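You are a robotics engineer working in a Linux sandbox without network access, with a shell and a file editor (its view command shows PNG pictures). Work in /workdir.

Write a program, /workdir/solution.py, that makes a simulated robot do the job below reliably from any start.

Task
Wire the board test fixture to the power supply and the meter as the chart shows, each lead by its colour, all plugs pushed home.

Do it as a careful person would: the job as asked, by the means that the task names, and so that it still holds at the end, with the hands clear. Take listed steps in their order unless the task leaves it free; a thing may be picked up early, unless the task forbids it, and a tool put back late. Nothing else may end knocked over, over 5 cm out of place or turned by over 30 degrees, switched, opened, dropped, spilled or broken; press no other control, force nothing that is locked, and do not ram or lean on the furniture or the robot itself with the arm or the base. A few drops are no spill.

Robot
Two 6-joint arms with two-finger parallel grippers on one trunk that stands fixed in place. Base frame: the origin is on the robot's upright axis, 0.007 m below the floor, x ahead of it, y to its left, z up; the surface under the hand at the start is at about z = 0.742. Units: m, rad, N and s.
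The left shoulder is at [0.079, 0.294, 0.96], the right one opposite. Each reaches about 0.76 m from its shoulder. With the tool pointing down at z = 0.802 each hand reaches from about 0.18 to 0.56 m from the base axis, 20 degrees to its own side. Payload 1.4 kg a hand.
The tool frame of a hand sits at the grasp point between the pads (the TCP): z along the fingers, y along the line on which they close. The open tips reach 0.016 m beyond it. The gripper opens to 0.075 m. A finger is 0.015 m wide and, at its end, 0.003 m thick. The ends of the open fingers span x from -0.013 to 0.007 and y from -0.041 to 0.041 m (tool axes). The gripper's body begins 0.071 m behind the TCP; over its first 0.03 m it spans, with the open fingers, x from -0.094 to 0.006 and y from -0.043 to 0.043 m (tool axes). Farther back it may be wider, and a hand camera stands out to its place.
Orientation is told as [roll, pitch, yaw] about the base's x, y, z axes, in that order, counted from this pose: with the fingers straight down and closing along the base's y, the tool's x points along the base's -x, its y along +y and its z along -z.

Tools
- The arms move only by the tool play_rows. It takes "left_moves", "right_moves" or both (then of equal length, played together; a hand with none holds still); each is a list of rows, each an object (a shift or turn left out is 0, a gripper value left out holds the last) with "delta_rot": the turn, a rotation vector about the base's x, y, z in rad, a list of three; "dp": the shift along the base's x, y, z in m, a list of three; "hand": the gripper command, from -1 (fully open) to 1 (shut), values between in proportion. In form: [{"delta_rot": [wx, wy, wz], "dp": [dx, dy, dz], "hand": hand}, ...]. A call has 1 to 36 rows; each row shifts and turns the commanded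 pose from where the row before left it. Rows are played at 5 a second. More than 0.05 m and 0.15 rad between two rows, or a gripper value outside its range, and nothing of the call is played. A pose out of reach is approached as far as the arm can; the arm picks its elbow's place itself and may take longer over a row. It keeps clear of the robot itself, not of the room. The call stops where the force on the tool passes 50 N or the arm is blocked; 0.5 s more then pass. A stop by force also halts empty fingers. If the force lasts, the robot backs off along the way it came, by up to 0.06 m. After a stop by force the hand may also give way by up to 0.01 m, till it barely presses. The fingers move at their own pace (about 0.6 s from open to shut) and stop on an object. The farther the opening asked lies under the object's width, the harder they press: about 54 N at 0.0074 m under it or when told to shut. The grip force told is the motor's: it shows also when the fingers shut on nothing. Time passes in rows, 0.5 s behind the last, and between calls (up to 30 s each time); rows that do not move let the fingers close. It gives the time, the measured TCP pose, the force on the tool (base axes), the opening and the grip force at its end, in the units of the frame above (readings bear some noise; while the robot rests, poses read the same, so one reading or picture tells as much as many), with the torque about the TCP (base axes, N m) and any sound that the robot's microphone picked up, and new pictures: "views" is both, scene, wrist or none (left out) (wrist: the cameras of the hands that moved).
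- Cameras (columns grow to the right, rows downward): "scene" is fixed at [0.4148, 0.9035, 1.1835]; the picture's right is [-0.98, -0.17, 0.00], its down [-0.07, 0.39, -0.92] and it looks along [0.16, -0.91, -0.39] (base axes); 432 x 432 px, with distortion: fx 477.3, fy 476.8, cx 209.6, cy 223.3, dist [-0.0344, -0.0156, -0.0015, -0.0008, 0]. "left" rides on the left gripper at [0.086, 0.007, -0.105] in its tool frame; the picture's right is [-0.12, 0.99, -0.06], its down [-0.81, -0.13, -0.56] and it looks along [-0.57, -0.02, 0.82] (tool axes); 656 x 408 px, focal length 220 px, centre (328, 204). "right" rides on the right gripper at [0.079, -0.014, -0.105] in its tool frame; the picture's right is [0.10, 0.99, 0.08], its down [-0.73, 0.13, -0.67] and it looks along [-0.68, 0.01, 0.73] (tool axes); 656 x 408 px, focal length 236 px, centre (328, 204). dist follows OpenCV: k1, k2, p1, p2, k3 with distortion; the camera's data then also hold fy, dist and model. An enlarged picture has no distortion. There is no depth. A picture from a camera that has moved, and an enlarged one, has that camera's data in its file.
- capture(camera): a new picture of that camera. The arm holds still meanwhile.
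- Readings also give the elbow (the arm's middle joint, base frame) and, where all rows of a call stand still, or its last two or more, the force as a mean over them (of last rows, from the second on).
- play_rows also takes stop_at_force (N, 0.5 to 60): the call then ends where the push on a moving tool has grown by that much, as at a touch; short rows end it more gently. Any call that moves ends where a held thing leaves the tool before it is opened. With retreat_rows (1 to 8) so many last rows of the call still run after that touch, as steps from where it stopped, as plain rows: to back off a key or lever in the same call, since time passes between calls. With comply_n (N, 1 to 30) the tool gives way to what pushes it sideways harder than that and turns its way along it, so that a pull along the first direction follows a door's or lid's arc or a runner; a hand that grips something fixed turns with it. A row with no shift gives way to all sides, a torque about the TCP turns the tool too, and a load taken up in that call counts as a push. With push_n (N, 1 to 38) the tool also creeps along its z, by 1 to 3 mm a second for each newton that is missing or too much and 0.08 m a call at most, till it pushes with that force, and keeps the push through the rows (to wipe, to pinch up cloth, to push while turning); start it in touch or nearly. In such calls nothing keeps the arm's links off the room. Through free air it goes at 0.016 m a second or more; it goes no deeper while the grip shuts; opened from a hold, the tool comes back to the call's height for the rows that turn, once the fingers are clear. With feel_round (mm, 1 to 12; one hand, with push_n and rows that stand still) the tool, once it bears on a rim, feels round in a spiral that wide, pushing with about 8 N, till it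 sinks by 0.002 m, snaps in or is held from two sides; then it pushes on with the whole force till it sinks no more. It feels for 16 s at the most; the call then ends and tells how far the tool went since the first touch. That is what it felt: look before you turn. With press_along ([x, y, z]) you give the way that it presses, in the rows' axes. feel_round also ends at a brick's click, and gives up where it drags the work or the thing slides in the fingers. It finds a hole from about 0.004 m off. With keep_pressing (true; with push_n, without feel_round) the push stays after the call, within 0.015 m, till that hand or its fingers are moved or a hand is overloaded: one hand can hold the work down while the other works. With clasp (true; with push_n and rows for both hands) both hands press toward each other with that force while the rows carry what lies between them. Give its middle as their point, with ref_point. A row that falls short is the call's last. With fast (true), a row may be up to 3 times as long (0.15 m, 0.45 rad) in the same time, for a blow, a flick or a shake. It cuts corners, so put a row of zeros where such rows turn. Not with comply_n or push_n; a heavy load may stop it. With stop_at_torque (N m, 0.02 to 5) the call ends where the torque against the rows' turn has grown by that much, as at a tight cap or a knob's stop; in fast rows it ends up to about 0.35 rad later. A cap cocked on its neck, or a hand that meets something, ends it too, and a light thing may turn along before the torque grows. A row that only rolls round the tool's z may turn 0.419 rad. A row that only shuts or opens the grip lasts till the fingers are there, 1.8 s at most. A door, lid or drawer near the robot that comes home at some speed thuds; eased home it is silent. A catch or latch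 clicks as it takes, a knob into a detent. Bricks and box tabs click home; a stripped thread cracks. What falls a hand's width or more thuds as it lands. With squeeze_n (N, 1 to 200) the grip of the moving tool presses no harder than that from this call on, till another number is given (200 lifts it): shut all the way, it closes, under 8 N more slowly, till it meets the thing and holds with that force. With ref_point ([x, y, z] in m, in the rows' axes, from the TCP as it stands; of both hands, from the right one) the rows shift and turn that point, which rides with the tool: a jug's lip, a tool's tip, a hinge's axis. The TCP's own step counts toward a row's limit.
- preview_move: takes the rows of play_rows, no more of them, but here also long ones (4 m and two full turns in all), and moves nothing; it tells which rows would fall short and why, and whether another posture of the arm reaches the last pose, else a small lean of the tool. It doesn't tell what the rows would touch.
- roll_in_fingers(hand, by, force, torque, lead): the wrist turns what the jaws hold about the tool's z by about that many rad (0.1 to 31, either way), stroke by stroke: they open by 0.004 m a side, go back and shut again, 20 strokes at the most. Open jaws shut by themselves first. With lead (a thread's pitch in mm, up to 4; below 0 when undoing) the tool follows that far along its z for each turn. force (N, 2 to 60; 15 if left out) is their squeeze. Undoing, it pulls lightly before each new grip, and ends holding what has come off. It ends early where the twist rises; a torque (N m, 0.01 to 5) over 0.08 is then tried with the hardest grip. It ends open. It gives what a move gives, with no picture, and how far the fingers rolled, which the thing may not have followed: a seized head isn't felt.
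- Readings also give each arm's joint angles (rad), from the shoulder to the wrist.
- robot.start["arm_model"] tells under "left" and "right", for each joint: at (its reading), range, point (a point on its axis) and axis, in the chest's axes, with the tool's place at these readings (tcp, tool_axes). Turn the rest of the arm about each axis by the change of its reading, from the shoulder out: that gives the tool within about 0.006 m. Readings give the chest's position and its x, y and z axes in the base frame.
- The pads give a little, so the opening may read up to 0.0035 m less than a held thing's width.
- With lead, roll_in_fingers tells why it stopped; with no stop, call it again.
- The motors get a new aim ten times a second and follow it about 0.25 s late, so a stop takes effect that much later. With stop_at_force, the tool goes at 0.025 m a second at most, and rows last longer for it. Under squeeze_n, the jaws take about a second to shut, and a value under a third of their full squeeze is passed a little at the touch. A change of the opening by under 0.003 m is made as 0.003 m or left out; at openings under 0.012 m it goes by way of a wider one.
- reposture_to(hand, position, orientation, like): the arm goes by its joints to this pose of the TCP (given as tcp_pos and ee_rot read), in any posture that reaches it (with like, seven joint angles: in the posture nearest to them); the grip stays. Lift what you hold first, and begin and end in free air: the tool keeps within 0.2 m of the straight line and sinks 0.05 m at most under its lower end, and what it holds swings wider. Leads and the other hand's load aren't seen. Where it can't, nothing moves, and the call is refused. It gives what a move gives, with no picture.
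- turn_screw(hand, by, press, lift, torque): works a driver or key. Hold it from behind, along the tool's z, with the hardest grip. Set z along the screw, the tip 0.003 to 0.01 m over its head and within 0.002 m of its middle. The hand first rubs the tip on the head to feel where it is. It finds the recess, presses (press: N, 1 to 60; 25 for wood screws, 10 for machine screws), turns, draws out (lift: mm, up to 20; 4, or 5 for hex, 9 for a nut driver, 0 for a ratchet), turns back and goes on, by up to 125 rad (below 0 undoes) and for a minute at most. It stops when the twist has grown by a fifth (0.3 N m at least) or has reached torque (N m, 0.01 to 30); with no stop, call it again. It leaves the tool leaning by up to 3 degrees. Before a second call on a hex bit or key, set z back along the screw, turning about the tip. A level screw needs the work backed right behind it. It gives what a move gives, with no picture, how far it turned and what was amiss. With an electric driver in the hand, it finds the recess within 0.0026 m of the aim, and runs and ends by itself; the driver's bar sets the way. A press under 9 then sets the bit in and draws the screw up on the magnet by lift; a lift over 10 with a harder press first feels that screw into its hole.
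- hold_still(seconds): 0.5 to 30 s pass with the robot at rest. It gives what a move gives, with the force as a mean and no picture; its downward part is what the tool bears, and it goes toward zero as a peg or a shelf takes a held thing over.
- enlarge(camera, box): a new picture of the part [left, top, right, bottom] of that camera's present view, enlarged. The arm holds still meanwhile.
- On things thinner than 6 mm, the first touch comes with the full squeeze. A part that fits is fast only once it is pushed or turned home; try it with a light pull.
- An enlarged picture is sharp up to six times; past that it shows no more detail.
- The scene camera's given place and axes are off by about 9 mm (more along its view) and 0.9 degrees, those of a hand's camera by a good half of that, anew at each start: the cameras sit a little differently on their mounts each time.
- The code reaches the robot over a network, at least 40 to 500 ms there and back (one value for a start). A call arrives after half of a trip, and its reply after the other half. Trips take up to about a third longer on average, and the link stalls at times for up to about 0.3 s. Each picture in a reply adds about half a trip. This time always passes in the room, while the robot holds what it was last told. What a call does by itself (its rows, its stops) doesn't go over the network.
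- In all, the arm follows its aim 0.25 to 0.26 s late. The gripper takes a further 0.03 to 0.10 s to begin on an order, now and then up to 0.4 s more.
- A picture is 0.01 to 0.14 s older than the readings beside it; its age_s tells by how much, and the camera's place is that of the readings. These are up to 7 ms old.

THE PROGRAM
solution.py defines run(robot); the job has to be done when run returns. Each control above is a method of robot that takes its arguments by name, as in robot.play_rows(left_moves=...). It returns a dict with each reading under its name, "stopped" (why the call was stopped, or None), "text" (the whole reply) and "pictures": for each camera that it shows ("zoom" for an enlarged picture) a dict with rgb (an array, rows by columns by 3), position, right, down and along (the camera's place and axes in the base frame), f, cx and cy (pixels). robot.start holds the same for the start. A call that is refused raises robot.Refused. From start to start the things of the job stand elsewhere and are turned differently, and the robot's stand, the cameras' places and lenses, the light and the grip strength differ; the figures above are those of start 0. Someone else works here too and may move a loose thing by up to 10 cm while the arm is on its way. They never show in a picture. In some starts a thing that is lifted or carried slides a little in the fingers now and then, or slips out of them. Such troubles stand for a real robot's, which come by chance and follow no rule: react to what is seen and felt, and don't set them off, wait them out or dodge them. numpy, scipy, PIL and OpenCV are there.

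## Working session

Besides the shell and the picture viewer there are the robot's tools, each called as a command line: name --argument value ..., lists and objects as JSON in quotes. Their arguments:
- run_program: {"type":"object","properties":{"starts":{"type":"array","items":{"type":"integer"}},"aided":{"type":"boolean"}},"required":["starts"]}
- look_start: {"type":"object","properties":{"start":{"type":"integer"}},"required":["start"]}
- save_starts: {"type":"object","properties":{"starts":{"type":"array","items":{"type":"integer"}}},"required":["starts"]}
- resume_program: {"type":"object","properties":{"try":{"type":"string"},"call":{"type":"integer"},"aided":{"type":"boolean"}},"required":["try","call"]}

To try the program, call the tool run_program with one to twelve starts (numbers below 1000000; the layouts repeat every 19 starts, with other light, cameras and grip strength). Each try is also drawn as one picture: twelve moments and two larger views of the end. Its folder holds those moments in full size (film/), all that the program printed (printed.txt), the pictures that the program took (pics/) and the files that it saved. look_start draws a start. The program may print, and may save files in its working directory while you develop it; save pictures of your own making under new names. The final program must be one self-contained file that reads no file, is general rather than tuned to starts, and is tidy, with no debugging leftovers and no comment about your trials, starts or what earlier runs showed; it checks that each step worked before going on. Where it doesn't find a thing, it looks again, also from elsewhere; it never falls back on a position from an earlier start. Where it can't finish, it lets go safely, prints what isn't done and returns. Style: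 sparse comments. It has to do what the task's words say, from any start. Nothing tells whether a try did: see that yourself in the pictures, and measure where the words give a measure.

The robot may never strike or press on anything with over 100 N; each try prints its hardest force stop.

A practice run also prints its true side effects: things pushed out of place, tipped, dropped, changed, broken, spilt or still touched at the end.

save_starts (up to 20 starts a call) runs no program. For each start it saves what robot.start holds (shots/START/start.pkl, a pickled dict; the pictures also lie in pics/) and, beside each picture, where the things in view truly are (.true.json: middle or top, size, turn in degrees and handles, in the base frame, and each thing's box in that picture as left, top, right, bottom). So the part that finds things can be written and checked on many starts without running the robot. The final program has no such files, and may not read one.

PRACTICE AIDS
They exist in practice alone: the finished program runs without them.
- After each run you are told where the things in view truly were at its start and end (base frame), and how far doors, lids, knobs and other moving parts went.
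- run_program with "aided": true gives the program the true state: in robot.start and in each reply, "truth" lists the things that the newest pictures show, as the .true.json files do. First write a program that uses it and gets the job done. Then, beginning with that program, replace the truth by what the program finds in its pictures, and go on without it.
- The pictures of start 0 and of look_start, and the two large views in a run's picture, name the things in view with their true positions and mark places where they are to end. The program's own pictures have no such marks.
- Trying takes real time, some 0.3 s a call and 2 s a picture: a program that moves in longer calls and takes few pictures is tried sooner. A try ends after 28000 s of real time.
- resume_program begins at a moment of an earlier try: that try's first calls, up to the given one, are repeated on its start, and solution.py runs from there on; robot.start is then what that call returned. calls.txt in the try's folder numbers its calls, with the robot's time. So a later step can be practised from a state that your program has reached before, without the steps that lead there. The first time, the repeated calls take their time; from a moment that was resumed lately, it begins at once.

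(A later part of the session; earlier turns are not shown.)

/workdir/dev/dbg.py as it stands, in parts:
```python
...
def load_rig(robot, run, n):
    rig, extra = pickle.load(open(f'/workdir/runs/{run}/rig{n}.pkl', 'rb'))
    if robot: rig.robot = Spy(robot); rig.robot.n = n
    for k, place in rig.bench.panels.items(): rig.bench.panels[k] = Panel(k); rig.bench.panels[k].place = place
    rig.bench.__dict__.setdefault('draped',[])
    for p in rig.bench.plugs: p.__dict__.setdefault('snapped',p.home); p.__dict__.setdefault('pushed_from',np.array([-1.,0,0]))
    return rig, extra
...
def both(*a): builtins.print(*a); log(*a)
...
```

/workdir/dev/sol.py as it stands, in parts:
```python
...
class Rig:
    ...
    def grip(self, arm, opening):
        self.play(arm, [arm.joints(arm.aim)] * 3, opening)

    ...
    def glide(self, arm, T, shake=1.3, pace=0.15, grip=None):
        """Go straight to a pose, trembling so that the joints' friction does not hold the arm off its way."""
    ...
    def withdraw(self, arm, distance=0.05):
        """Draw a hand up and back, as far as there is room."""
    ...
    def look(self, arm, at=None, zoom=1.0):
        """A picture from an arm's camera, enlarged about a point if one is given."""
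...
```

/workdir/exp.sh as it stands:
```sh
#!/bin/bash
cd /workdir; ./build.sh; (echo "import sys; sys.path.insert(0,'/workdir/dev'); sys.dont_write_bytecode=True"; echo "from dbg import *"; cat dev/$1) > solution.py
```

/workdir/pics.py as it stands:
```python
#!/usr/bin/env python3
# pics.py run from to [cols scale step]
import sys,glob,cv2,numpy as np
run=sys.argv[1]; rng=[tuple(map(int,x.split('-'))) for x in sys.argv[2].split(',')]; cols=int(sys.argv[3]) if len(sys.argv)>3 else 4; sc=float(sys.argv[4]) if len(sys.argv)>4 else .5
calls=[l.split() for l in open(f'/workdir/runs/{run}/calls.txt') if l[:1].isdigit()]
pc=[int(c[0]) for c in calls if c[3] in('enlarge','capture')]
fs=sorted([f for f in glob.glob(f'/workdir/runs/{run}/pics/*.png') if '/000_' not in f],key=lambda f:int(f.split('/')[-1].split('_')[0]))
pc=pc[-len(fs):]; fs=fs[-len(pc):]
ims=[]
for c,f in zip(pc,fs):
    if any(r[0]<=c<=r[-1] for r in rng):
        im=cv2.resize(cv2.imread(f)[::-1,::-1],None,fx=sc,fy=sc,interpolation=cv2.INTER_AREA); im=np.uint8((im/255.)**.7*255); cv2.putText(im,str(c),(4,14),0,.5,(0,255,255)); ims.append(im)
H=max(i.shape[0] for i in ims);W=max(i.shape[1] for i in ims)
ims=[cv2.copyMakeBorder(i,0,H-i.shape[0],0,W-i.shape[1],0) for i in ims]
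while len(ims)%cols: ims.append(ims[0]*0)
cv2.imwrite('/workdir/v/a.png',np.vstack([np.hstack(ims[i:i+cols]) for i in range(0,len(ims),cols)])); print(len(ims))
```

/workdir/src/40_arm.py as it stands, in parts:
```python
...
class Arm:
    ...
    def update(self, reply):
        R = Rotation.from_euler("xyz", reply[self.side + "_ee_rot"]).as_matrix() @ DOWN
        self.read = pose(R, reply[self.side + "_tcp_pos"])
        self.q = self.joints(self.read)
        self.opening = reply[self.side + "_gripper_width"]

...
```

```bash
cd /workdir; cat src/75_find.py; cat src/50_bench.py; cat dev/e19.py dev/e20.py; ./pics.py 059_start67 316-340 4 .48
```

```text
# ---------------------------------------------------------------- finding plugs

GRID = 1.5 * MM
HEADINGS = np.arange(0, 360, 10) * DEG
# Shapes seen from above, as strips in mm: weight, middle and half length along the shape, least and most distance aside.
PLUG_SHAPE = ((1, 0, 13, -1, 5), (0.25, -20, 6, -1, 1.5), (-0.5, 0, 13, 9, 13), (-0.4, -20, 4, 4.5, 8.5),
              (-0.15, 18, 3, -1, 6), (-0.3, 27, 3, -1, 6))
CORD_SHAPE = ((1, 0, 22, -1, 1.2), (-4, 0, 22, 5, 20))


def spreads(shift, twist):
    """A pose's uncertainty from mm and degrees."""
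    return np.r_[np.ones(3) * shift * MM, np.ones(3) * twist * DEG]


def close_up(rig, arm, T):
    middle = apply(T, [0, 0, -0.01])
    return rig.look(arm, middle, length(middle - arm.true_camera(arm.q)[:3, 3]) / 0.045)


def colour_maps(bench, view, centre, reach, height=4 * MM):
    """A level patch round a point: its points, where the view shows them against the table, and each lead's colour there."""
    steps = np.arange(-reach, reach, GRID)
    points = np.dstack(np.meshgrid(centre[0] + steps, centre[1] + steps, bench.z + height))
    behind = view.eye + (points - view.eye) * (view.eye[2] - bench.z - 4 * MM) / (view.eye[2] - bench.z - height)
    plane, size = pose(np.eye(3) * GRID, points[0, 0]), (len(steps),) * 2
    rgb, valid = view.flatten(blur(view.rgb, 0.6), plane, size)
    hidden, body = (cv2.resize(np.float32(space.hides(view.eye, behind[1::3, 1::3])), size) > 0.3
                    for space in (bench.space, BODY))
    robot = body | (view.flatten(view.unhidden(), plane, size)[0] == 0)
    valid &= (blur(np.float32(robot), 5 * MM / GRID) < 0.05) & (bench.inside(behind) > -0.025)
    bare = valid & ~hidden & (bench.inside(behind) > 0) & (bench.ground(behind) == bench.z)
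    usual = np.median(rgb[bare] if bare.sum() > 100 else rgb.reshape(-1, 3), axis=0)
    table = cv2.medianBlur(np.uint8(np.where(bare[..., None], rgb, usual)), 2 * int(0.03 / GRID) + 1)
    r, g, b = np.moveaxis(np.log((np.float32(rgb) + 8) / (np.float32(table) + 8)), -1, 0)

    def ramp(x, low, high):
        return np.clip((x - low) / (high - low), 0, 1) * valid

    return points, bare, {
        "red": ramp(r - g, 0.2, 0.5),
        "yellow": ramp(g - b, 0.15, 0.45) * ramp(g - r, -0.35, -0.2),
        "white": ramp(b - r, 0.08, 0.25) * ramp(b, 0.15, 0.5) * (rgb[..., 2] < 1.4 * rgb[..., 0]),
        "black": ramp(b - r, 0.08, 0.28) * ramp(-r, 0.25, 0.6),
    }


def shape_scores(image, shape):
    """How well a shape fits at each point of a map, and at which heading."""
    x, y = np.meshgrid(*[np.arange(-21, 22) * GRID / MM] * 2)
    scores = []
    for angle in HEADINGS:
        u, v = x * np.cos(angle) + y * np.sin(angle), abs(y * np.cos(angle) - x * np.sin(angle))
        strips = [(weight, (abs(u - middle) < half) & (v > low) & (v < high)) for weight, middle, half, low, high in shape]
        scores.append(cv2.filter2D(image, -1, sum(weight * strip / strip.sum() for weight, strip in strips)))
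    return np.max(scores, axis=0), HEADINGS[np.argmax(scores, axis=0)]


def likely_plugs(bench, view, centre, colour):
    """Scores and poses of what looks like a plug of that colour in the view."""
    points, bare, maps = colour_maps(bench, view, centre, 0.3)
    best, angles = shape_scores(maps[colour], PLUG_SHAPE)
    best = best * (unit(view.eye - points)[..., 2] > 0.4) - 0.25 * ~bare
    found = []
    while best.max() > 0.5 and len(found) < 8:
        column, row = cv2.minMaxLoc(best)[3]
        ray = points[row, column] + np.outer(np.arange(0, 0.15, MM), unit(view.eye - points[row, column]))
        place = ray[np.flatnonzero(ray[:, 2] < bench.ground(ray) + 5 * MM)[-1]]
        found += [(best.max(), lying(place, angles[row, column]))] * (not bench.on_chart(view.eye, place))
        cv2.circle(best, (column, row), 6, 0, -1)
    return found


def lying(middle, yaw):
    """The pose of a plug that lies flat."""
    return pose(rz(yaw) @ ry(np.pi / 2) @ rz(np.pi), middle) @ pose(p=-MIDDLE)


def turned(T, R):
    """A plug's pose, turned about the middle of its body."""
    return T @ pose(R, MIDDLE) @ pose(p=-MIDDLE)


def credit(plug, views, T, shown):
    """How well the views show what is in sight of a plug."""
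    return shown @ [0.65, 0.2, 0.15]


def conviction(plug, views, T, shown):
    """How surely the views show a whole plug."""
    axis = apply(T, np.outer(np.linspace(-0.035, 0.01, 10), UP))
    exposed = min(1, 0.2 + max(view.sees(axis).mean() for view in views))
    return (np.prod((shown + 0.1) ** [0.6, 0.2, 0.2]) - 0.1) * exposed * max(plug.purity(view, T) for view in views)


def best_fit(views, guesses, spread, plays=None, rate=credit):
    """The plug, pose and rating that come out best from guesses of plug, pose and handicap."""
    fits = []
    for plug, guess, handicap in guesses:
        T, shown = plug.fit(views, guess, spread, plays)
        fits.append((plug, T, rate(plug, views, T, shown) - handicap, guess, shown))
    best = max(fits, key=lambda fit: fit[2])
    note("best", best[0], views, best[3], best[1], best[4])
    return best[:3]


def loose_ends(plug):
    """The kinds of plug that may lie about on this one's lead."""
    return [plug] if plug.kind == plug.mate.kind or plug.mate.standing else [plug, plug.mate]


def candidates(bench, view, centre, plug):
    """Ratings and poses of what may be a plug of this one's lead."""
    rated = []
    for score, guess in likely_plugs(bench, view, centre, plug.colour):
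        fits = [(end, [view], *end.fit([view], turned(guess, rx(flip)), spreads(3, 6)))
                for end in loose_ends(plug) for flip in (0, np.pi)]
        rated.append((score * max(conviction(*fit) for fit in fits) + 2 * max(score - 1, 0), guess))
    return rated


def recognise(rig, arm, plug, guess, least):
    """Look closely and from two sides at what may be a plug. Returns which end it is, its pose and the views, or None."""
    def rate(end, views, T, shown):
        return conviction(end, views, T, shown) - 25 * max(rig.bench.z - 3 * MM - apply(T, end.parts[0])[:, 2].min(), 0)

    def liking(directions, q):
        return 0.4 * directions[:, 2] - abs(directions @ first - 0.75) - (directions @ last > 0.8) * (len(views) > 1)

    rolls = np.array([0, 45] if plug.kind == "banana" else [0, 45, 90, -45]) * DEG
    spread, plays = spreads(np.array([2, 3, 3]), np.array([8, 6, 12])), [1.5 * MM] * 2
    views = [close_up(rig, arm, guess)]
    guesses = [(end, turned(guess, rx(flip) @ rz(roll)), 0.05 * bool(roll))
               for end in loose_ends(plug) for flip in (0, np.pi) for roll in rolls]
    end, T, score = best_fit(views, guesses, spread, None, conviction)
    if 0.2 < score < 0.6:
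        guesses = [(end, turned(T, ry(pitch * DEG) @ rx(flip) @ rz(roll)), 0.03 * bool(pitch))
                   for pitch in range(-60, 61, 30) for flip in (0, np.pi) for roll in rolls]
        end, T, score = best_fit(views, guesses, 1.5 * spread, None, conviction)
    if score < least - 0.05:
        return None
    guess, first = T, unit(views[0].eye - T[:3, 3])
    points = apply(T, np.outer([-0.035, -0.02, -0.005, 0.01], UP)) + 4 * MM * UP
    for _ in range(2):
        last = unit(views[-1].eye - guess[:3, 3])
        if not rig.face(arm, points, (0.19, 0.28), liking, 0.75):
            break
        views[1:] = [close_up(rig, arm, guess)]
        guesses = [(end, turned(guess, rz(roll)), 0.02 * bool(roll)) for end in loose_ends(plug) for roll in rolls]
        guesses += [(end, shifted(guess, first * rise), 0.03) for rise in (-0.01, 0.01, 0.02, 0.03)]
        end, T, score = best_fit(views, guesses, spread, plays, rate)
        if score < 0.6:
            across = unit(np.cross(first @ guess[:3, :3], UP))
            guesses = [(end, shifted(turned(guess, turn(across * tip * DEG)), first * rise), 0.03)
                       for tip in range(-80, 81, 20) for rise in (-0.008, 0.004, 0.016, 0.028, 0.04)]
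            end, T, score = best_fit(views, guesses + [(end, T, 0)], 1.5 * spread, plays, rate)
            guesses = [(end, turned(T, rz(roll)), 0.02 * bool(roll)) for end in loose_ends(plug) for roll in rolls]
            end, T, score = best_fit(views, guesses, spread, plays, rate)
        if score > least:
            break
    rise = apply(T, end.parts[0])[:, 2].min() - rig.bench.ground(apply(T, MIDDLE))
    if abs(T[2, :2]).max() > np.cos(7 * DEG) and abs(rise) < 0.013:
        T = shifted(T, first * (np.clip(rise, -MM, MM) - rise) / first[2])
    middle, mate = apply(T, MIDDLE), carried(plug.mate.T, plug.mate.balls + [0, 0, 0, 4 * MM])
    aloft, ground = middle[2] > rig.bench.z + 0.012, rig.bench.ground(middle)
    plugged = (ground > rig.bench.z and (abs(T[2, 2]) > 0.9 or middle[2] < ground)
               or plug.mate.standing and all(screened(view.eye, 2 * middle - view.eye, mate) for view in views))
    sure = score > (0.54 if aloft else least) and not rig.bench.on_chart(views[0].eye, middle)
    return (end, T, views) if sure and not plugged else None


def open_cells(rig):
    """Points all over the table and the instruments."""
    cells = apply(rig.bench.row(), [(x, y, 0) for x in np.arange(-0.6, 0.6, 0.03) for y in np.arange(-0.3, 0.27, 0.03)])
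    cells[:, 2] = rig.bench.ground(cells) + 0.01
    return cells[(rig.bench.inside(cells) > 0) & (rig.space.distance(cells) > 3 * MM)]


def overlook(rig, cells, centre, slant=UP):
    """A picture from above of the cells round one of them. Notes where it shows leads lying."""
    patch = cells[length(cells - centre) < 0.11]
    for arm in sorted(rig.arms, key=lambda arm: length(arm.shoulder - centre)):
        rig.make_way(rig.other(arm), np.array([np.r_[centre + 0.15 * UP, 0.12]]))
        if rig.face(arm, patch, (0.27, 0.42), lambda directions, q: directions @ slant - 0.05 * abs(q[:, 5]), 0.85):
            break
    view = rig.look(arm, patch.mean(axis=0), length(centre - arm.true_camera(arm.q)[:3, 3]) / 0.22)
    points, bare, maps = colour_maps(rig.bench, view, centre, 0.22)
    for colour, strength in maps.items():
        rig.bench.cords.setdefault(colour, []).extend(points[bare & (strength > 0.7) & (rig.bench.inside(points) > 0.02)][::20])
    return view


def glimpse(rig, plugs):
    """Note roughly where each lead's plugs lie."""
    cells = open_cells(rig)
    centres = [cells[np.argmin(length(cells - apply(rig.bench.row(), [x, 0, 0])))] for x in (-0.33, 0.33)]
    views = [(overlook(rig, cells, centre), centre) for centre in centres]
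    views += [(view, min(centres, key=lambda centre: length(centre - view.eye))) for view, _ in rig.bench.sightings[:2]]
    for plug in plugs:
        found = [(score, T) for view, centre in views for score, T in candidates(rig.bench, view, centre, plug)
                 if rig.space.distance(apply(T, MIDDLE), floor=False) > 0.01]
        plug.T = plug.mate.T = max(found, key=lambda guess: guess[0], default=(0, rig.bench.row()))[1]


def find(rig, plug, weary):
    """Search the table for a plug, outward from where it was last. Notes its pose and returns close views, or None.

    If weary of the plug found before, one like it at the lead's other end comes first.
    """
    bench, cells = rig.bench, open_cells(rig)
    if plug.mate.standing:
        cells = cells[length(cells - plug.mate.T[:3, 3]) < WHOLE_LEAD]
    searched, start, refuted = np.zeros(len(cells)), apply(plug.T, MIDDLE), []
    bench.cords[plug.colour] = []
    odds, around = np.exp(-length(cells - start) / 0.08) + 0.02, length(cells[:, None] - cells) < 0.09
    for attempt in range(12):
        i = np.argmax(around @ (odds * 0.12 ** searched))
        centre, again = cells[i], searched[i] >= 1
        view = overlook(rig, cells, centre, unit(UP + rig.random.normal(0, 0.4, 3) * again))
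        arm = view.arm
        searched += 0.4 * around[i]
        searched += view.sees(cells) & ~rig.space.hides(view.eye, cells) & (length(cells - centre) < 0.28)
        for panel in bench.placed():
            if view.sees(apply(panel.frame(bench), np.pad(panel.patches.reshape(-1, 2), ((0, 0), (0, 1))))).mean() > 0.7:
                bench.follow(view, panel, np.mean(list(panel.sockets.values()), axis=0))
        guesses = candidates(bench, view, centre, plug) + [(0.41, plug.T)] * (weary and plug.seen and attempt == 0)
        guesses = [(score - (weary and not plug.mate.standing and length(apply(T, MIDDLE) - start) < 0.012), T)
                   for score, T in guesses if score > (0.2 if again else 0.4)]
        for _, T in sorted(guesses, key=lambda guess: -guess[0])[:4]:
            if sum(length(apply(T, MIDDLE) - place) < 7 * MM for place in refuted) <= again:
                refuted.append(apply(T, MIDDLE))
                if length(arm.q - view.q) > 0.05:
                    rig.travel(arm, view.q)
                found = recognise(rig, arm, plug, T, 0.42 if again else 0.5)
                if found:
                    end, end.T, views = found
                    end.seen = True
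                    if not end.mate.seen:
                        end.mate.T = end.T
                    if end is plug:
                        return views
    return None
# ---------------------------------------------------------------- the bench

class Bench:
    """The table's height, the instruments on it, and the sightings that also calibrate the arms."""

    def __init__(self, arms, space):
        self.arms, self.space = arms, space
        self.chart = Chart()
        self.table = None
        self.z, self.scale = 0.735, 1.015
        self.panels = {name: Panel(name) for name in CASES}
        self.sightings, self.plugs, self.snaps, self.draped, self.cords = [], [], [], [], {}

    def placed(self):
        return [panel for panel in self.panels.values() if panel.place is not None]

    def row(self):
        """A frame in the middle of the row of instruments: x along it to the right, y to the back."""
        places = np.array([panel.place[:2] for panel in self.placed()])
        along = np.linalg.svd(places - places.mean(axis=0))[2][0]
        along *= np.sign(sum(np.cos(heading(along) - panel.place[2]) for panel in self.placed()))
        return pose(rz(heading(along)), np.r_[places.mean(axis=0), self.z])

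    def furnish(self):
        """Enter what is known of the bench among the obstacles."""
        for panel in self.placed():
            width, depth, height = panel.size * self.scale
            T = pose(rz(panel.place[2]), np.r_[panel.place[:2], self.z])
            self.space.put(panel.name, T, (-width / 2, -depth / 2, -0.01), (width / 2, depth / 2, height))
            (x0, x1, y0, y1) = np.array(FITTINGS[panel.name]) * MM * self.scale
            self.space.put((panel.name, "fitting"), T, (x0, y0, height - 0.01), (x1, y1, height + 6 * MM))
        for plug in self.plugs:
            self.space.blocks.pop(plug.socket, None)
            if plug.home:
                self.space.put(plug.socket, plug.T, -plug.size * [0.5, 0.5, 1.4], plug.size * [0.5, 0.5, 0])
        if self.chart.place is not None:
            width, height = np.array([0.22, 0.305]) * self.chart.place[3]
            T = self.chart.frame(np.r_[self.chart.place[:3], 1], self.z)
            self.space.put("chart", T, (-width, -0.02, -0.02), (width, height, 0.006))
            self.space.put("easel", T, (-width, -0.02, -0.17), (width, 0.6 * height, 0))

    def find_table(self, margin):
        """Find where the table's colour ends, and keep the arms from what stands round it."""
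        row, dot = self.row(), 4 * MM
        x, y = np.meshgrid(np.arange(-0.8, 0.8, dot), np.arange(-0.45, 0.25, dot))
        points = apply(row, np.dstack([x, y, 0 * x]))
        total, count = np.zeros(x.shape), np.zeros(x.shape)
        for view, _ in self.sightings:
            plane, size = row @ pose(np.eye(3) * dot, (x[0, 0], y[0, 0], 0)), x.shape[::-1]
            rgb, valid = view.flatten(np.log(blur(np.float32(view.rgb), 0.8) + 8), plane, size)
            valid &= (view.flatten(view.unhidden(), plane, size)[0] > 0) & ~self.space.hides(view.eye, points)
            valid &= (unit(view.eye - points)[..., 2] > 0.4)
            sample = valid & (abs(x) < 0.42) & (abs(y) < 0.12)
            if sample.sum() > 500:
                d = rgb - np.median(rgb[sample], axis=0)
                shade = d.mean(axis=2)
                total += valid * np.exp(-(length(d - shade[..., None]) / 0.13) ** 2 - (shade / 1.0) ** 2)
                count += valid
        likeness = total / np.maximum(count, 1)

        def edge(along, where, low, high):
            bins = np.int32(np.clip((along[where & (count > 0)] - low) / dot + 5, 0, (high - low) / dot + 10))
            n = np.convolve(np.bincount(bins, minlength=11)[1:-1], np.ones(4), "valid")
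            level = np.convolve(np.bincount(bins, likeness[where & (count > 0)], 11)[1:-1], np.ones(4), "valid") / (n + 1)
            step = (level[:-4] - level[4:]) * np.minimum(np.minimum(n[:-4], n[4:]) / 150, 1)
            return step.max(), low + np.argmax(step) * dot

        def outline(yaw):
            u, v = x * np.cos(yaw) + y * np.sin(yaw), y * np.cos(yaw) - x * np.sin(yaw)
            sides = [edge(side * u, v > -0.15, 0.38, 0.62) for side in (-1, 1)]
            return np.array(sides + [edge(-v, abs(u) < 0.45, 0.07, 0.4)])

        yaw = max(np.arange(-20, 20, 0.5) * DEG, key=lambda yaw: (outline(yaw)[:, 0] ** 2).sum())
        steps, edges = outline(yaw).T
        left, right, front = np.where(steps > 0.25, edges, (0.48, 0.48, 0.2))
        T = row @ pose(rz(yaw))
        self.table = inverse(T), np.array([-left, -front]), np.array([right, 0.35])
        self.space.put("side wall", T, (right - margin, -2, -1), (2, 2, 2))
        self.space.put("back wall", T, (-2, 0.35, -1), (2, 2, 2))
        self.space.put("cabinet", T, (-2, -2, -1), (margin - left - 0.01, 2, 0.112 + margin))

    def inside(self, points):
        """How far points are inside the table's edges."""
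        T, low, high = self.table
        p = apply(T, points)[..., :2]
        return np.minimum(p - low, high - p).min(axis=-1)

    def ground(self, points):
        """The height of the table or the instrument under points."""
        z = np.full(np.shape(points)[:-1], self.z)
        for panel in self.placed():
            frame = panel.frame(self)
            z[(abs(apply(np.linalg.inv(frame), points)[..., :2]) < panel.size[:2] / 2).all(axis=-1)] = frame[2, 3]
        return z

    def on_chart(self, eye, point):
        """Whether what is seen at a point may be a part of the chart, whose white margin looks much like a plug."""
        chart = Space(0.0)
        chart.blocks = {name: self.space.blocks[name] for name in ("chart", "easel")}
        return chart.distance(point + np.outer(np.arange(0, 0.1, 5 * MM), unit(eye - point))).min() < 0.014

    def search(self, view, panel, least=7, share=0.45):
        """Where a view shows a panel, whichever way it is turned; None if it does not."""
        dot = 1.5 * MM
        z = self.z + panel.size[2] * self.scale
        reach = 2.0 * (view.T[2, 3] - z)
        plane = pose(np.eye(3) * dot, np.r_[view.T[:2, 3] - reach, z])
        flat, valid = view.flatten(np.log(view.grey + 20), plane, (int(2 * reach / dot),) * 2)
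        x, y, w, h = cv2.boundingRect(np.uint8(valid))
        if min(w, h) < 150:
            return None
        flat = (blur(flat, 1.0) - blur(flat, 5))[y:y + h, x:x + w]
        flat = flat / np.sqrt(blur(flat ** 2, 8) + 0.01) * valid[y:y + h, x:x + w]
        guesses = []
        for yaw in np.arange(-200, 20, 5) * DEG:
            H = rz(yaw) * self.scale / dot
            H[:, 2] = 70, 70, 1
            model = panel.draw(H, (141, 141))
            scores = cv2.filter2D(flat, -1, blur(model, 1.0) - blur(model, 5), borderType=cv2.BORDER_CONSTANT)
            for _ in range(2):
                _, score, _, at = cv2.minMaxLoc(scores)
                guesses.append((score, np.r_[apply(plane, [at[0] + x, at[1] + y, 0])[:2], yaw]))
                cv2.circle(scores, at, 15, 0, -1)
        guesses = [place for _, place in sorted(guesses, key=lambda guess: -guess[0])[:4]]
        counts = [len(track(view, panel, panel.frame(self, place), 0.012)[0]) for place in guesses]
        return guesses[np.argmax(counts)] if max(counts) >= max(least, share * len(panel.patches)) else None

    def align(self, view, panel, place, point):
        """How clearly a view shows a panel's print round a point, and the place near this one at which it does."""
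        def match(twist):
            frame = panel.frame(self, place + [0, 0, twist])
            centre = apply(frame, point)
            clarity, strength, pixel = register(view, panel, frame, centre, 0.02)
            return strength - abs(twist), clarity, place + np.r_[(view.at_height(pixel, centre[2]) - centre)[:2], twist]

        matches = [match(twist * DEG) for twist in (0, -2, 2)]
        if matches[0][1] < CLEAR or matches[0][0] < max(matches[1][0], matches[2][0]):
            matches += [match(twist * DEG) for twist in (-12, -9, -7, -5, -3.5, -1, 1, 3.5, 5, 7, 9, 12)]
        return max(matches, key=lambda match: match[0])[1:]

    def follow(self, view, panel, point):
        """Take note if the view shows that a panel has moved. False if it does not show the panel."""
        clarity, place = self.align(view, panel, panel.place, point)
        if clarity < CLEAR:
            place = self.search(view, panel, 4, 0.25)
            if place is not None:
                clarity, place = self.align(view, panel, place, point)
        if clarity >= CLEAR and length((place - panel.place) * [1, 1, 0.15]) > 4.5 * MM:
            for plug in self.plugs:
                if plug.standing and plug.socket[0] == panel.name:
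                    plug.T = panel.frame(self, place) @ np.linalg.inv(panel.frame(self)) @ plug.T
            panel.place = place
            self.furnish()
        return clarity >= CLEAR

    def loops(self):
        """Balls round the arches that the leads make over their sockets."""
        return np.reshape([np.r_[plug.T[:3, 3] + 0.04 * UP, 0.048] for plug in self.plugs if plug.standing], (-1, 4))

    def seat(self, plug):
        """The plug's pose when it is home."""
        panel = self.panels[plug.socket[0]]
        return pose(rz(panel.place[2]) @ DOWN, apply(panel.frame(self), panel.sockets[plug.socket[1]]))

    def stretch(self, plug):
        """How far from the lead's other end a plug has to go on the way to its socket."""
        return length((self.seat(plug) - plug.mate.T)[:3, 3] + 0.1 * UP) + 0.02

    def sight(self, view, slack):
        """The print of every placed panel that the view shows, as name: (points, pixels)."""
        seen = {panel.name: track(view, panel, panel.frame(self), slack) for panel in self.placed()}
        return {name: match for name, match in seen.items() if len(match[0]) >= 5}

    def points_of(self, seen, frames):
        return np.vstack([apply(frames[name], points) for name, (points, _) in seen.items()])

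    def whitener(self, view, points):
        """Weights for a view's pixel errors that allow for the play in the arm's joints."""
        at = view.project(points)
        play = [nudged(view.T, d) for d in np.diag(np.repeat([0.4 * MM, 0.0015], 3))]
        play += [view.T @ inverse(view.arm.true_camera(view.q)) @ view.arm.true_camera(view.q + d)
                 for d in np.diag([0.003, 0, 0, 0.002, 0.002, 0.003])]
        J = np.array([(view.project(points, T) - at).ravel() for T in play])
        return np.linalg.inv(np.linalg.cholesky(J.T @ J + np.eye(at.size) * 0.15 ** 2 * view.f / 240))

    def adjust(self):
        """Fit the arms' errors, the table's height, the scale and the instruments' places to all sightings."""
        panels = self.placed()
        sightings = [(view, seen) for view, seen in self.sightings if seen]
        frames = {panel.name: panel.frame(self) for panel in panels}
        weights = [self.whitener(view, self.points_of(seen, frames)) for view, seen in sightings]
        pixels = [np.vstack([uv for _, uv in seen.values()]) for _, seen in sightings]
        postures = np.array([view.q for view, _ in sightings])
        places = np.ravel([panel.place for panel in panels])
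        mean = np.r_[ERROR_MEAN, ERROR_MEAN, 0.735, 1.015, places]
        spread = np.r_[ERROR_SPREAD, ERROR_SPREAD, 0.015, 0.03, [0.05, 0.05, 0.2] * len(panels)]

        def misfits(z):
            x = mean + z * spread
            self.z, self.scale = x[44:46]
            for i, arm in enumerate(self.arms):
                arm.errors = x[22 * i:22 * i + 22]
            for i, panel in enumerate(panels):
                panel.place = x[46 + 3 * i:49 + 3 * i]
                frames[panel.name] = panel.frame(self)
            cameras = {arm: arm.true_camera(postures) for arm in self.arms}
            return [weights[i] @ (view.project(self.points_of(seen, frames), cameras[view.arm][i]) - pixels[i]).ravel()
                    for i, (view, seen) in enumerate(sightings)]

        def errors(z):
            prints = [e / (1 + np.mean(e ** 2) / 3) ** 0.3 for e in misfits(z)]
            tips = [(arm.lens.project(TIPS, arm.true_mount()) - arm.tips) / 0.5 for arm in self.arms if arm.tips is not None]
            return np.concatenate(prints + tips + [z])

        now = np.r_[self.arms[0].errors, self.arms[1].errors, self.z, self.scale, places]
        left = misfits(least_squares(errors, (now - mean) / spread, max_nfev=12, ftol=1e-4).x)
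        for view, _ in self.sightings:
            view.T = view.arm.true_camera(view.q)
        return np.array([np.sqrt(np.mean(e ** 2)) for e in left])
import resource
def run(robot):
    run,n,m=pick(robot,[('055_start74',847,847),('055_start70',959,959),('055_start67',316,318),('055_start71',142,142)])
    rig,_=load_rig(robot,run,m); rig.robot.n=n
    if run[-2:] in ('74','70'):
        tidy(rig); both('draped',[p.colour for p,_ in rig.bench.draped]); review(rig); park(rig)
    elif run[-2:]=='71':
        p=rig.bench.plugs[1]
        for i in range(4):
            if not p.home: work_on(rig,p,.12*i)
    else:
        a,b=rig.arms
        for x in rig.arms: x.update(robot.start)
        a.aim=a.read
        c=a.tool[:3,3]+.06*UP
        for d in ([0,-1,.3],[1,-1,.5],[-1,-.7,.8],[1,-.2,.6]):
            pts=c+.06*unit(d)+ring(.01,0)
            if rig.face(b,pts,(.25,.4),lambda w,q:w@unit(d),.8): rig.look(b,c,2.2)
        rig.look(a); rig.grip(a,.0224); rig.look(b,c,2.2)
        for i in range(4):
            rig.withdraw(a,.03); rig.look(b,c,2.2); rig.look(a); both(gap(a.aim,a.read)*1e3)
    both('HOME',sum(p.home for p in rig.bench.plugs),resource.getrusage(0).ru_maxrss//1000); save_rig(rig)
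def run(robot):
    rig,_=load_rig(robot,'055_start67',318); rig.robot.n=316
    a,b=rig.arms
    for x in rig.arms: x.update(robot.start)
    a.aim=a.read
    rig.grip(a,.0224); rig.withdraw(a,.06); rig.look(a); both(gap(a.aim,a.read)*1e3)
    for w in (.045,.075,.0,.075,.016):
        rig.grip(a,w); rig.glide(a,a.tool,2); rig.look(a)
    rig.withdraw(a,.05); rig.look(a); both(gap(a.aim,a.read)*1e3)
8
```

View /workdir/v/a.png

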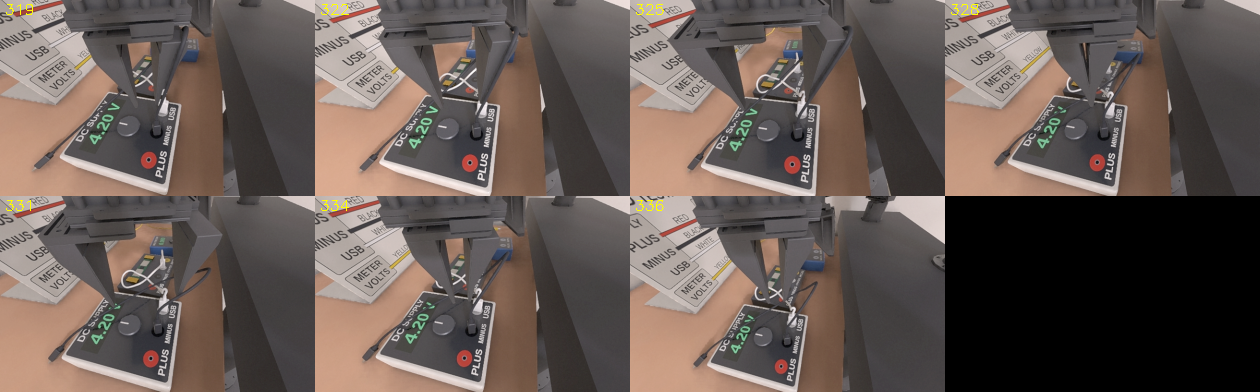

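```bash
cd /workdir; cat runs/059_start67/printed.txt | head; ls runs/059_start67/pics | head -30; cat runs/059_start67/calls.txt | tail -30
```

```text
[  4.449   -2.0061  -7.7428   0.4842 -15.3231  -5.4513]
[-0.6565  0.254  -1.7755  2.578   3.4354  0.7564]
361_left.json
361_left.png
364_left.json
364_left.png
367_left.json
367_left.png
370_left.json
370_left.png
373_left.json
373_left.png
376_left.json
376_left.png
379_left.json
379_left.png
307 573.1 s enlarge
308 575.3 s play_rows
309 577.2 s play_rows
310 579.2 s play_rows
311 581.2 s play_rows
312 582.9 s play_rows
313 584.7 s play_rows
314 586.4 s play_rows
315 588.2 s play_rows
316 590.1 s play_rows
317 591.8 s play_rows
318 594.1 s play_rows
319 594.3 s capture
320 596.0 s play_rows
321 599.0 s play_rows
322 599.2 s capture
323 601.0 s play_rows
324 604.0 s play_rows
325 604.2 s capture
326 606.1 s play_rows
327 608.8 s play_rows
328 609.1 s capture
329 611.0 s play_rows
330 613.5 s play_rows
331 613.8 s capture
332 615.6 s play_rows
333 618.2 s play_rows
334 618.4 s capture
335 620.7 s play_rows
336 621.0 s capture
```

```bash
cd /workdir; ./pics.py 059_start67 319,322,325,328 2 1.0
```

```text
4
```

View /workdir/v/a.png

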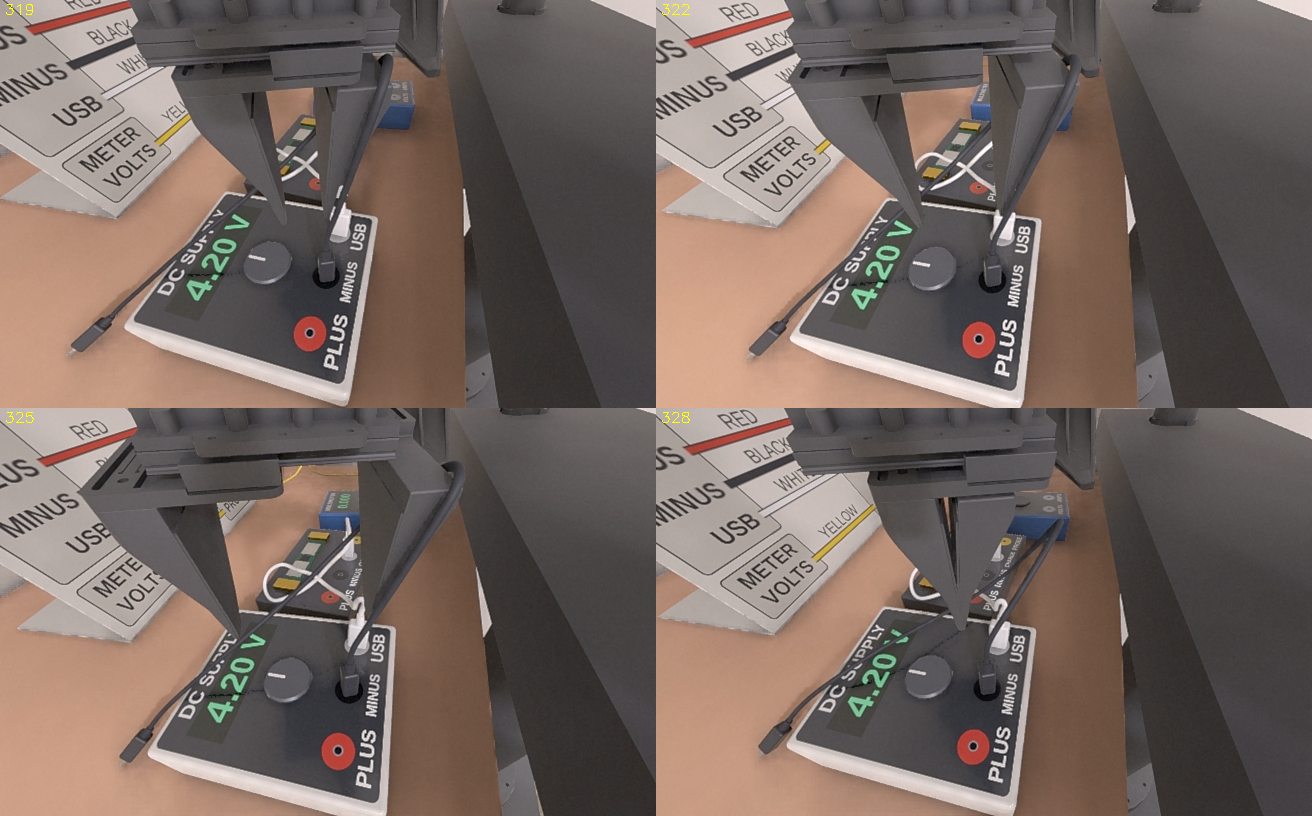

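```bash
cd /workdir; cat > dev/e20.py <<'E'
def run(robot):
    rig,_=load_rig(robot,'055_start67',318); rig.robot.n=316
    a,b=rig.arms
    for x in rig.arms: x.update(robot.start)
    a.aim=a.read
    rig.grip(a,.0224); rig.withdraw(a,.05); rig.look(a); both(gap(a.aim,a.read)*1e3)
    for w in (.007,.0,.05,.0,.016):
        rig.glide(a,a.tool,1.3,grip=w); rig.look(a)
    rig.withdraw(a,.05); rig.look(a); both(gap(a.aim,a.read)*1e3)
E
./exp.sh e20.py; grep -n "IDLE" src/*.py | head; grep -n "def trembling" -A16 src/40_arm.py
```

```text
src/38_shape.py:6:IDLE = 16 * MM
src/40_arm.py:102:        finger = np.array([(x, y + IDLE / 2, z) for z, back, thick in FINGER[-2:] for x in (back, TIPS[0]) for y in (0, thick)])
src/60_rig.py:235:        mount, opening = arm.true_mount(), arm.opening if arm.plug else IDLE
src/60_rig.py:257:                        self.travel(arm, q[i], None if arm.plug else IDLE, way)
src/70_survey.py:18:            rig.travel(arm, goal, IDLE)
src/85_hands.py:268:            rig.grip(arm, max(arm.opening + 0.01, IDLE))
77:    def trembling(self, path, sizes=1.0):
78-        """A path that swings to and fro by so many times the span within which the joints stick."""
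79-        shoulder, elbow = abs(self.loads(path[-1])[:2])
80-        sticking = np.array([5.5, 5 + max(shoulder, 7), -5 - 1.3 * max(elbow, 4), 8, -5.5, 8]) * 1e-3
81-        return path + np.outer(sizes * (-1) ** np.arange(len(path), 0, -1), sticking)
82-
83-    def true_tool(self, q, errors=None):
84-        e = self.errors if errors is None else errors
85-        sag = e[6:10] * self.loads(np.asarray(q))
86-        q = q + e[:6]
87-        q[..., 1:5] += sag
88-        middle = np.array([0.3, 0.0, 0.8])
89-        return nudged(pose(p=middle), e[16:22]) @ pose(p=-middle) @ self.chain(q)[1]
90-
91-    def true_mount(self, errors=None):
92-        return nudged(self.mount, (self.errors if errors is None else errors)[10:16])
93-
```

resume_program --try "055_start67" --call 316

```text
start 67: the program ran to its end; ended at 609 s after 15 calls; force stops 0; side effects: none; picture: runs/060_start67/film.png
truly, at the start (base frame, m): red test lead middle [0.334, 0.495, 0.726]; red plug middle [0.217, 0.408, 0.731], turned 133.0 degrees; black test lead middle [0.442, 0.354, 0.728]; black plug middle [0.354, 0.314, 0.731], turned 80.0 degrees; black plug middle [0.284, 0.366, 0.731], turned 98.0 degrees; white test lead middle [0.431, -0.33, 0.728]; white plug middle [0.304, -0.31, 0.73], turned 77.0 degrees; white plug middle [0.315, -0.269, 0.729], turned 70.0 degrees; yellow test lead middle [0.424, -0.383, 0.729]; yellow plug middle [0.292, -0.4, 0.731], turned 87.0 degrees; yellow plug middle [0.294, -0.356, 0.731], turned 87.0 degrees; bench meter middle [0.291, -0.159, 0.749], turned -86.0 degrees; board test fixture middle [0.333, 0.011, 0.744], turned -95.0 degrees; bench power supply middle [0.316, 0.198, 0.753], turned -91.0 degrees;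 wiring chart middle [0.644, -0.043, 0.855], turned -88.0 degrees
truly, at the end (base frame, m): red test lead middle [0.334, 0.495, 0.726]; red plug middle [0.217, 0.408, 0.731], turned 133.0 degrees; red plug middle [0.217, 0.492, 0.731], turned 139.0 degrees; black test lead middle [0.316, 0.17, 0.81]; black plug middle [0.267, 0.198, 0.789], turned -67.0 degrees; black plug middle [0.452, 0.28, 0.738], turned -71.0 degrees; white test lead middle [0.318, 0.08, 0.793]; white plug middle [0.266, 0.156, 0.792], turned 179.0 degrees; yellow plug middle [0.292, -0.411, 0.731], turned 87.0 degrees; yellow plug middle [0.578, -0.273, 0.731], turned 113.0 degrees; bench power supply middle [0.315, 0.197, 0.753], turned -90.0 degrees; board test fixture middle [0.333, 0.011, 0.744], turned -95.0 degrees; bench meter middle [0.291, -0.159, 0.749], turned -86.0 degrees; wiring chart middle [0.644, -0.043, 0.855], turned -88.0 degrees
[  6.2024  -2.4191  -5.7692  -1.3005 -18.4004  -5.2057]
[ 0.8356  0.1439  1.1146  1.6439  0.755  -2.0007]
```

```bash
cd /workdir; ./pics.py 060_start67 316-340 4 .48
```

```text
8
```

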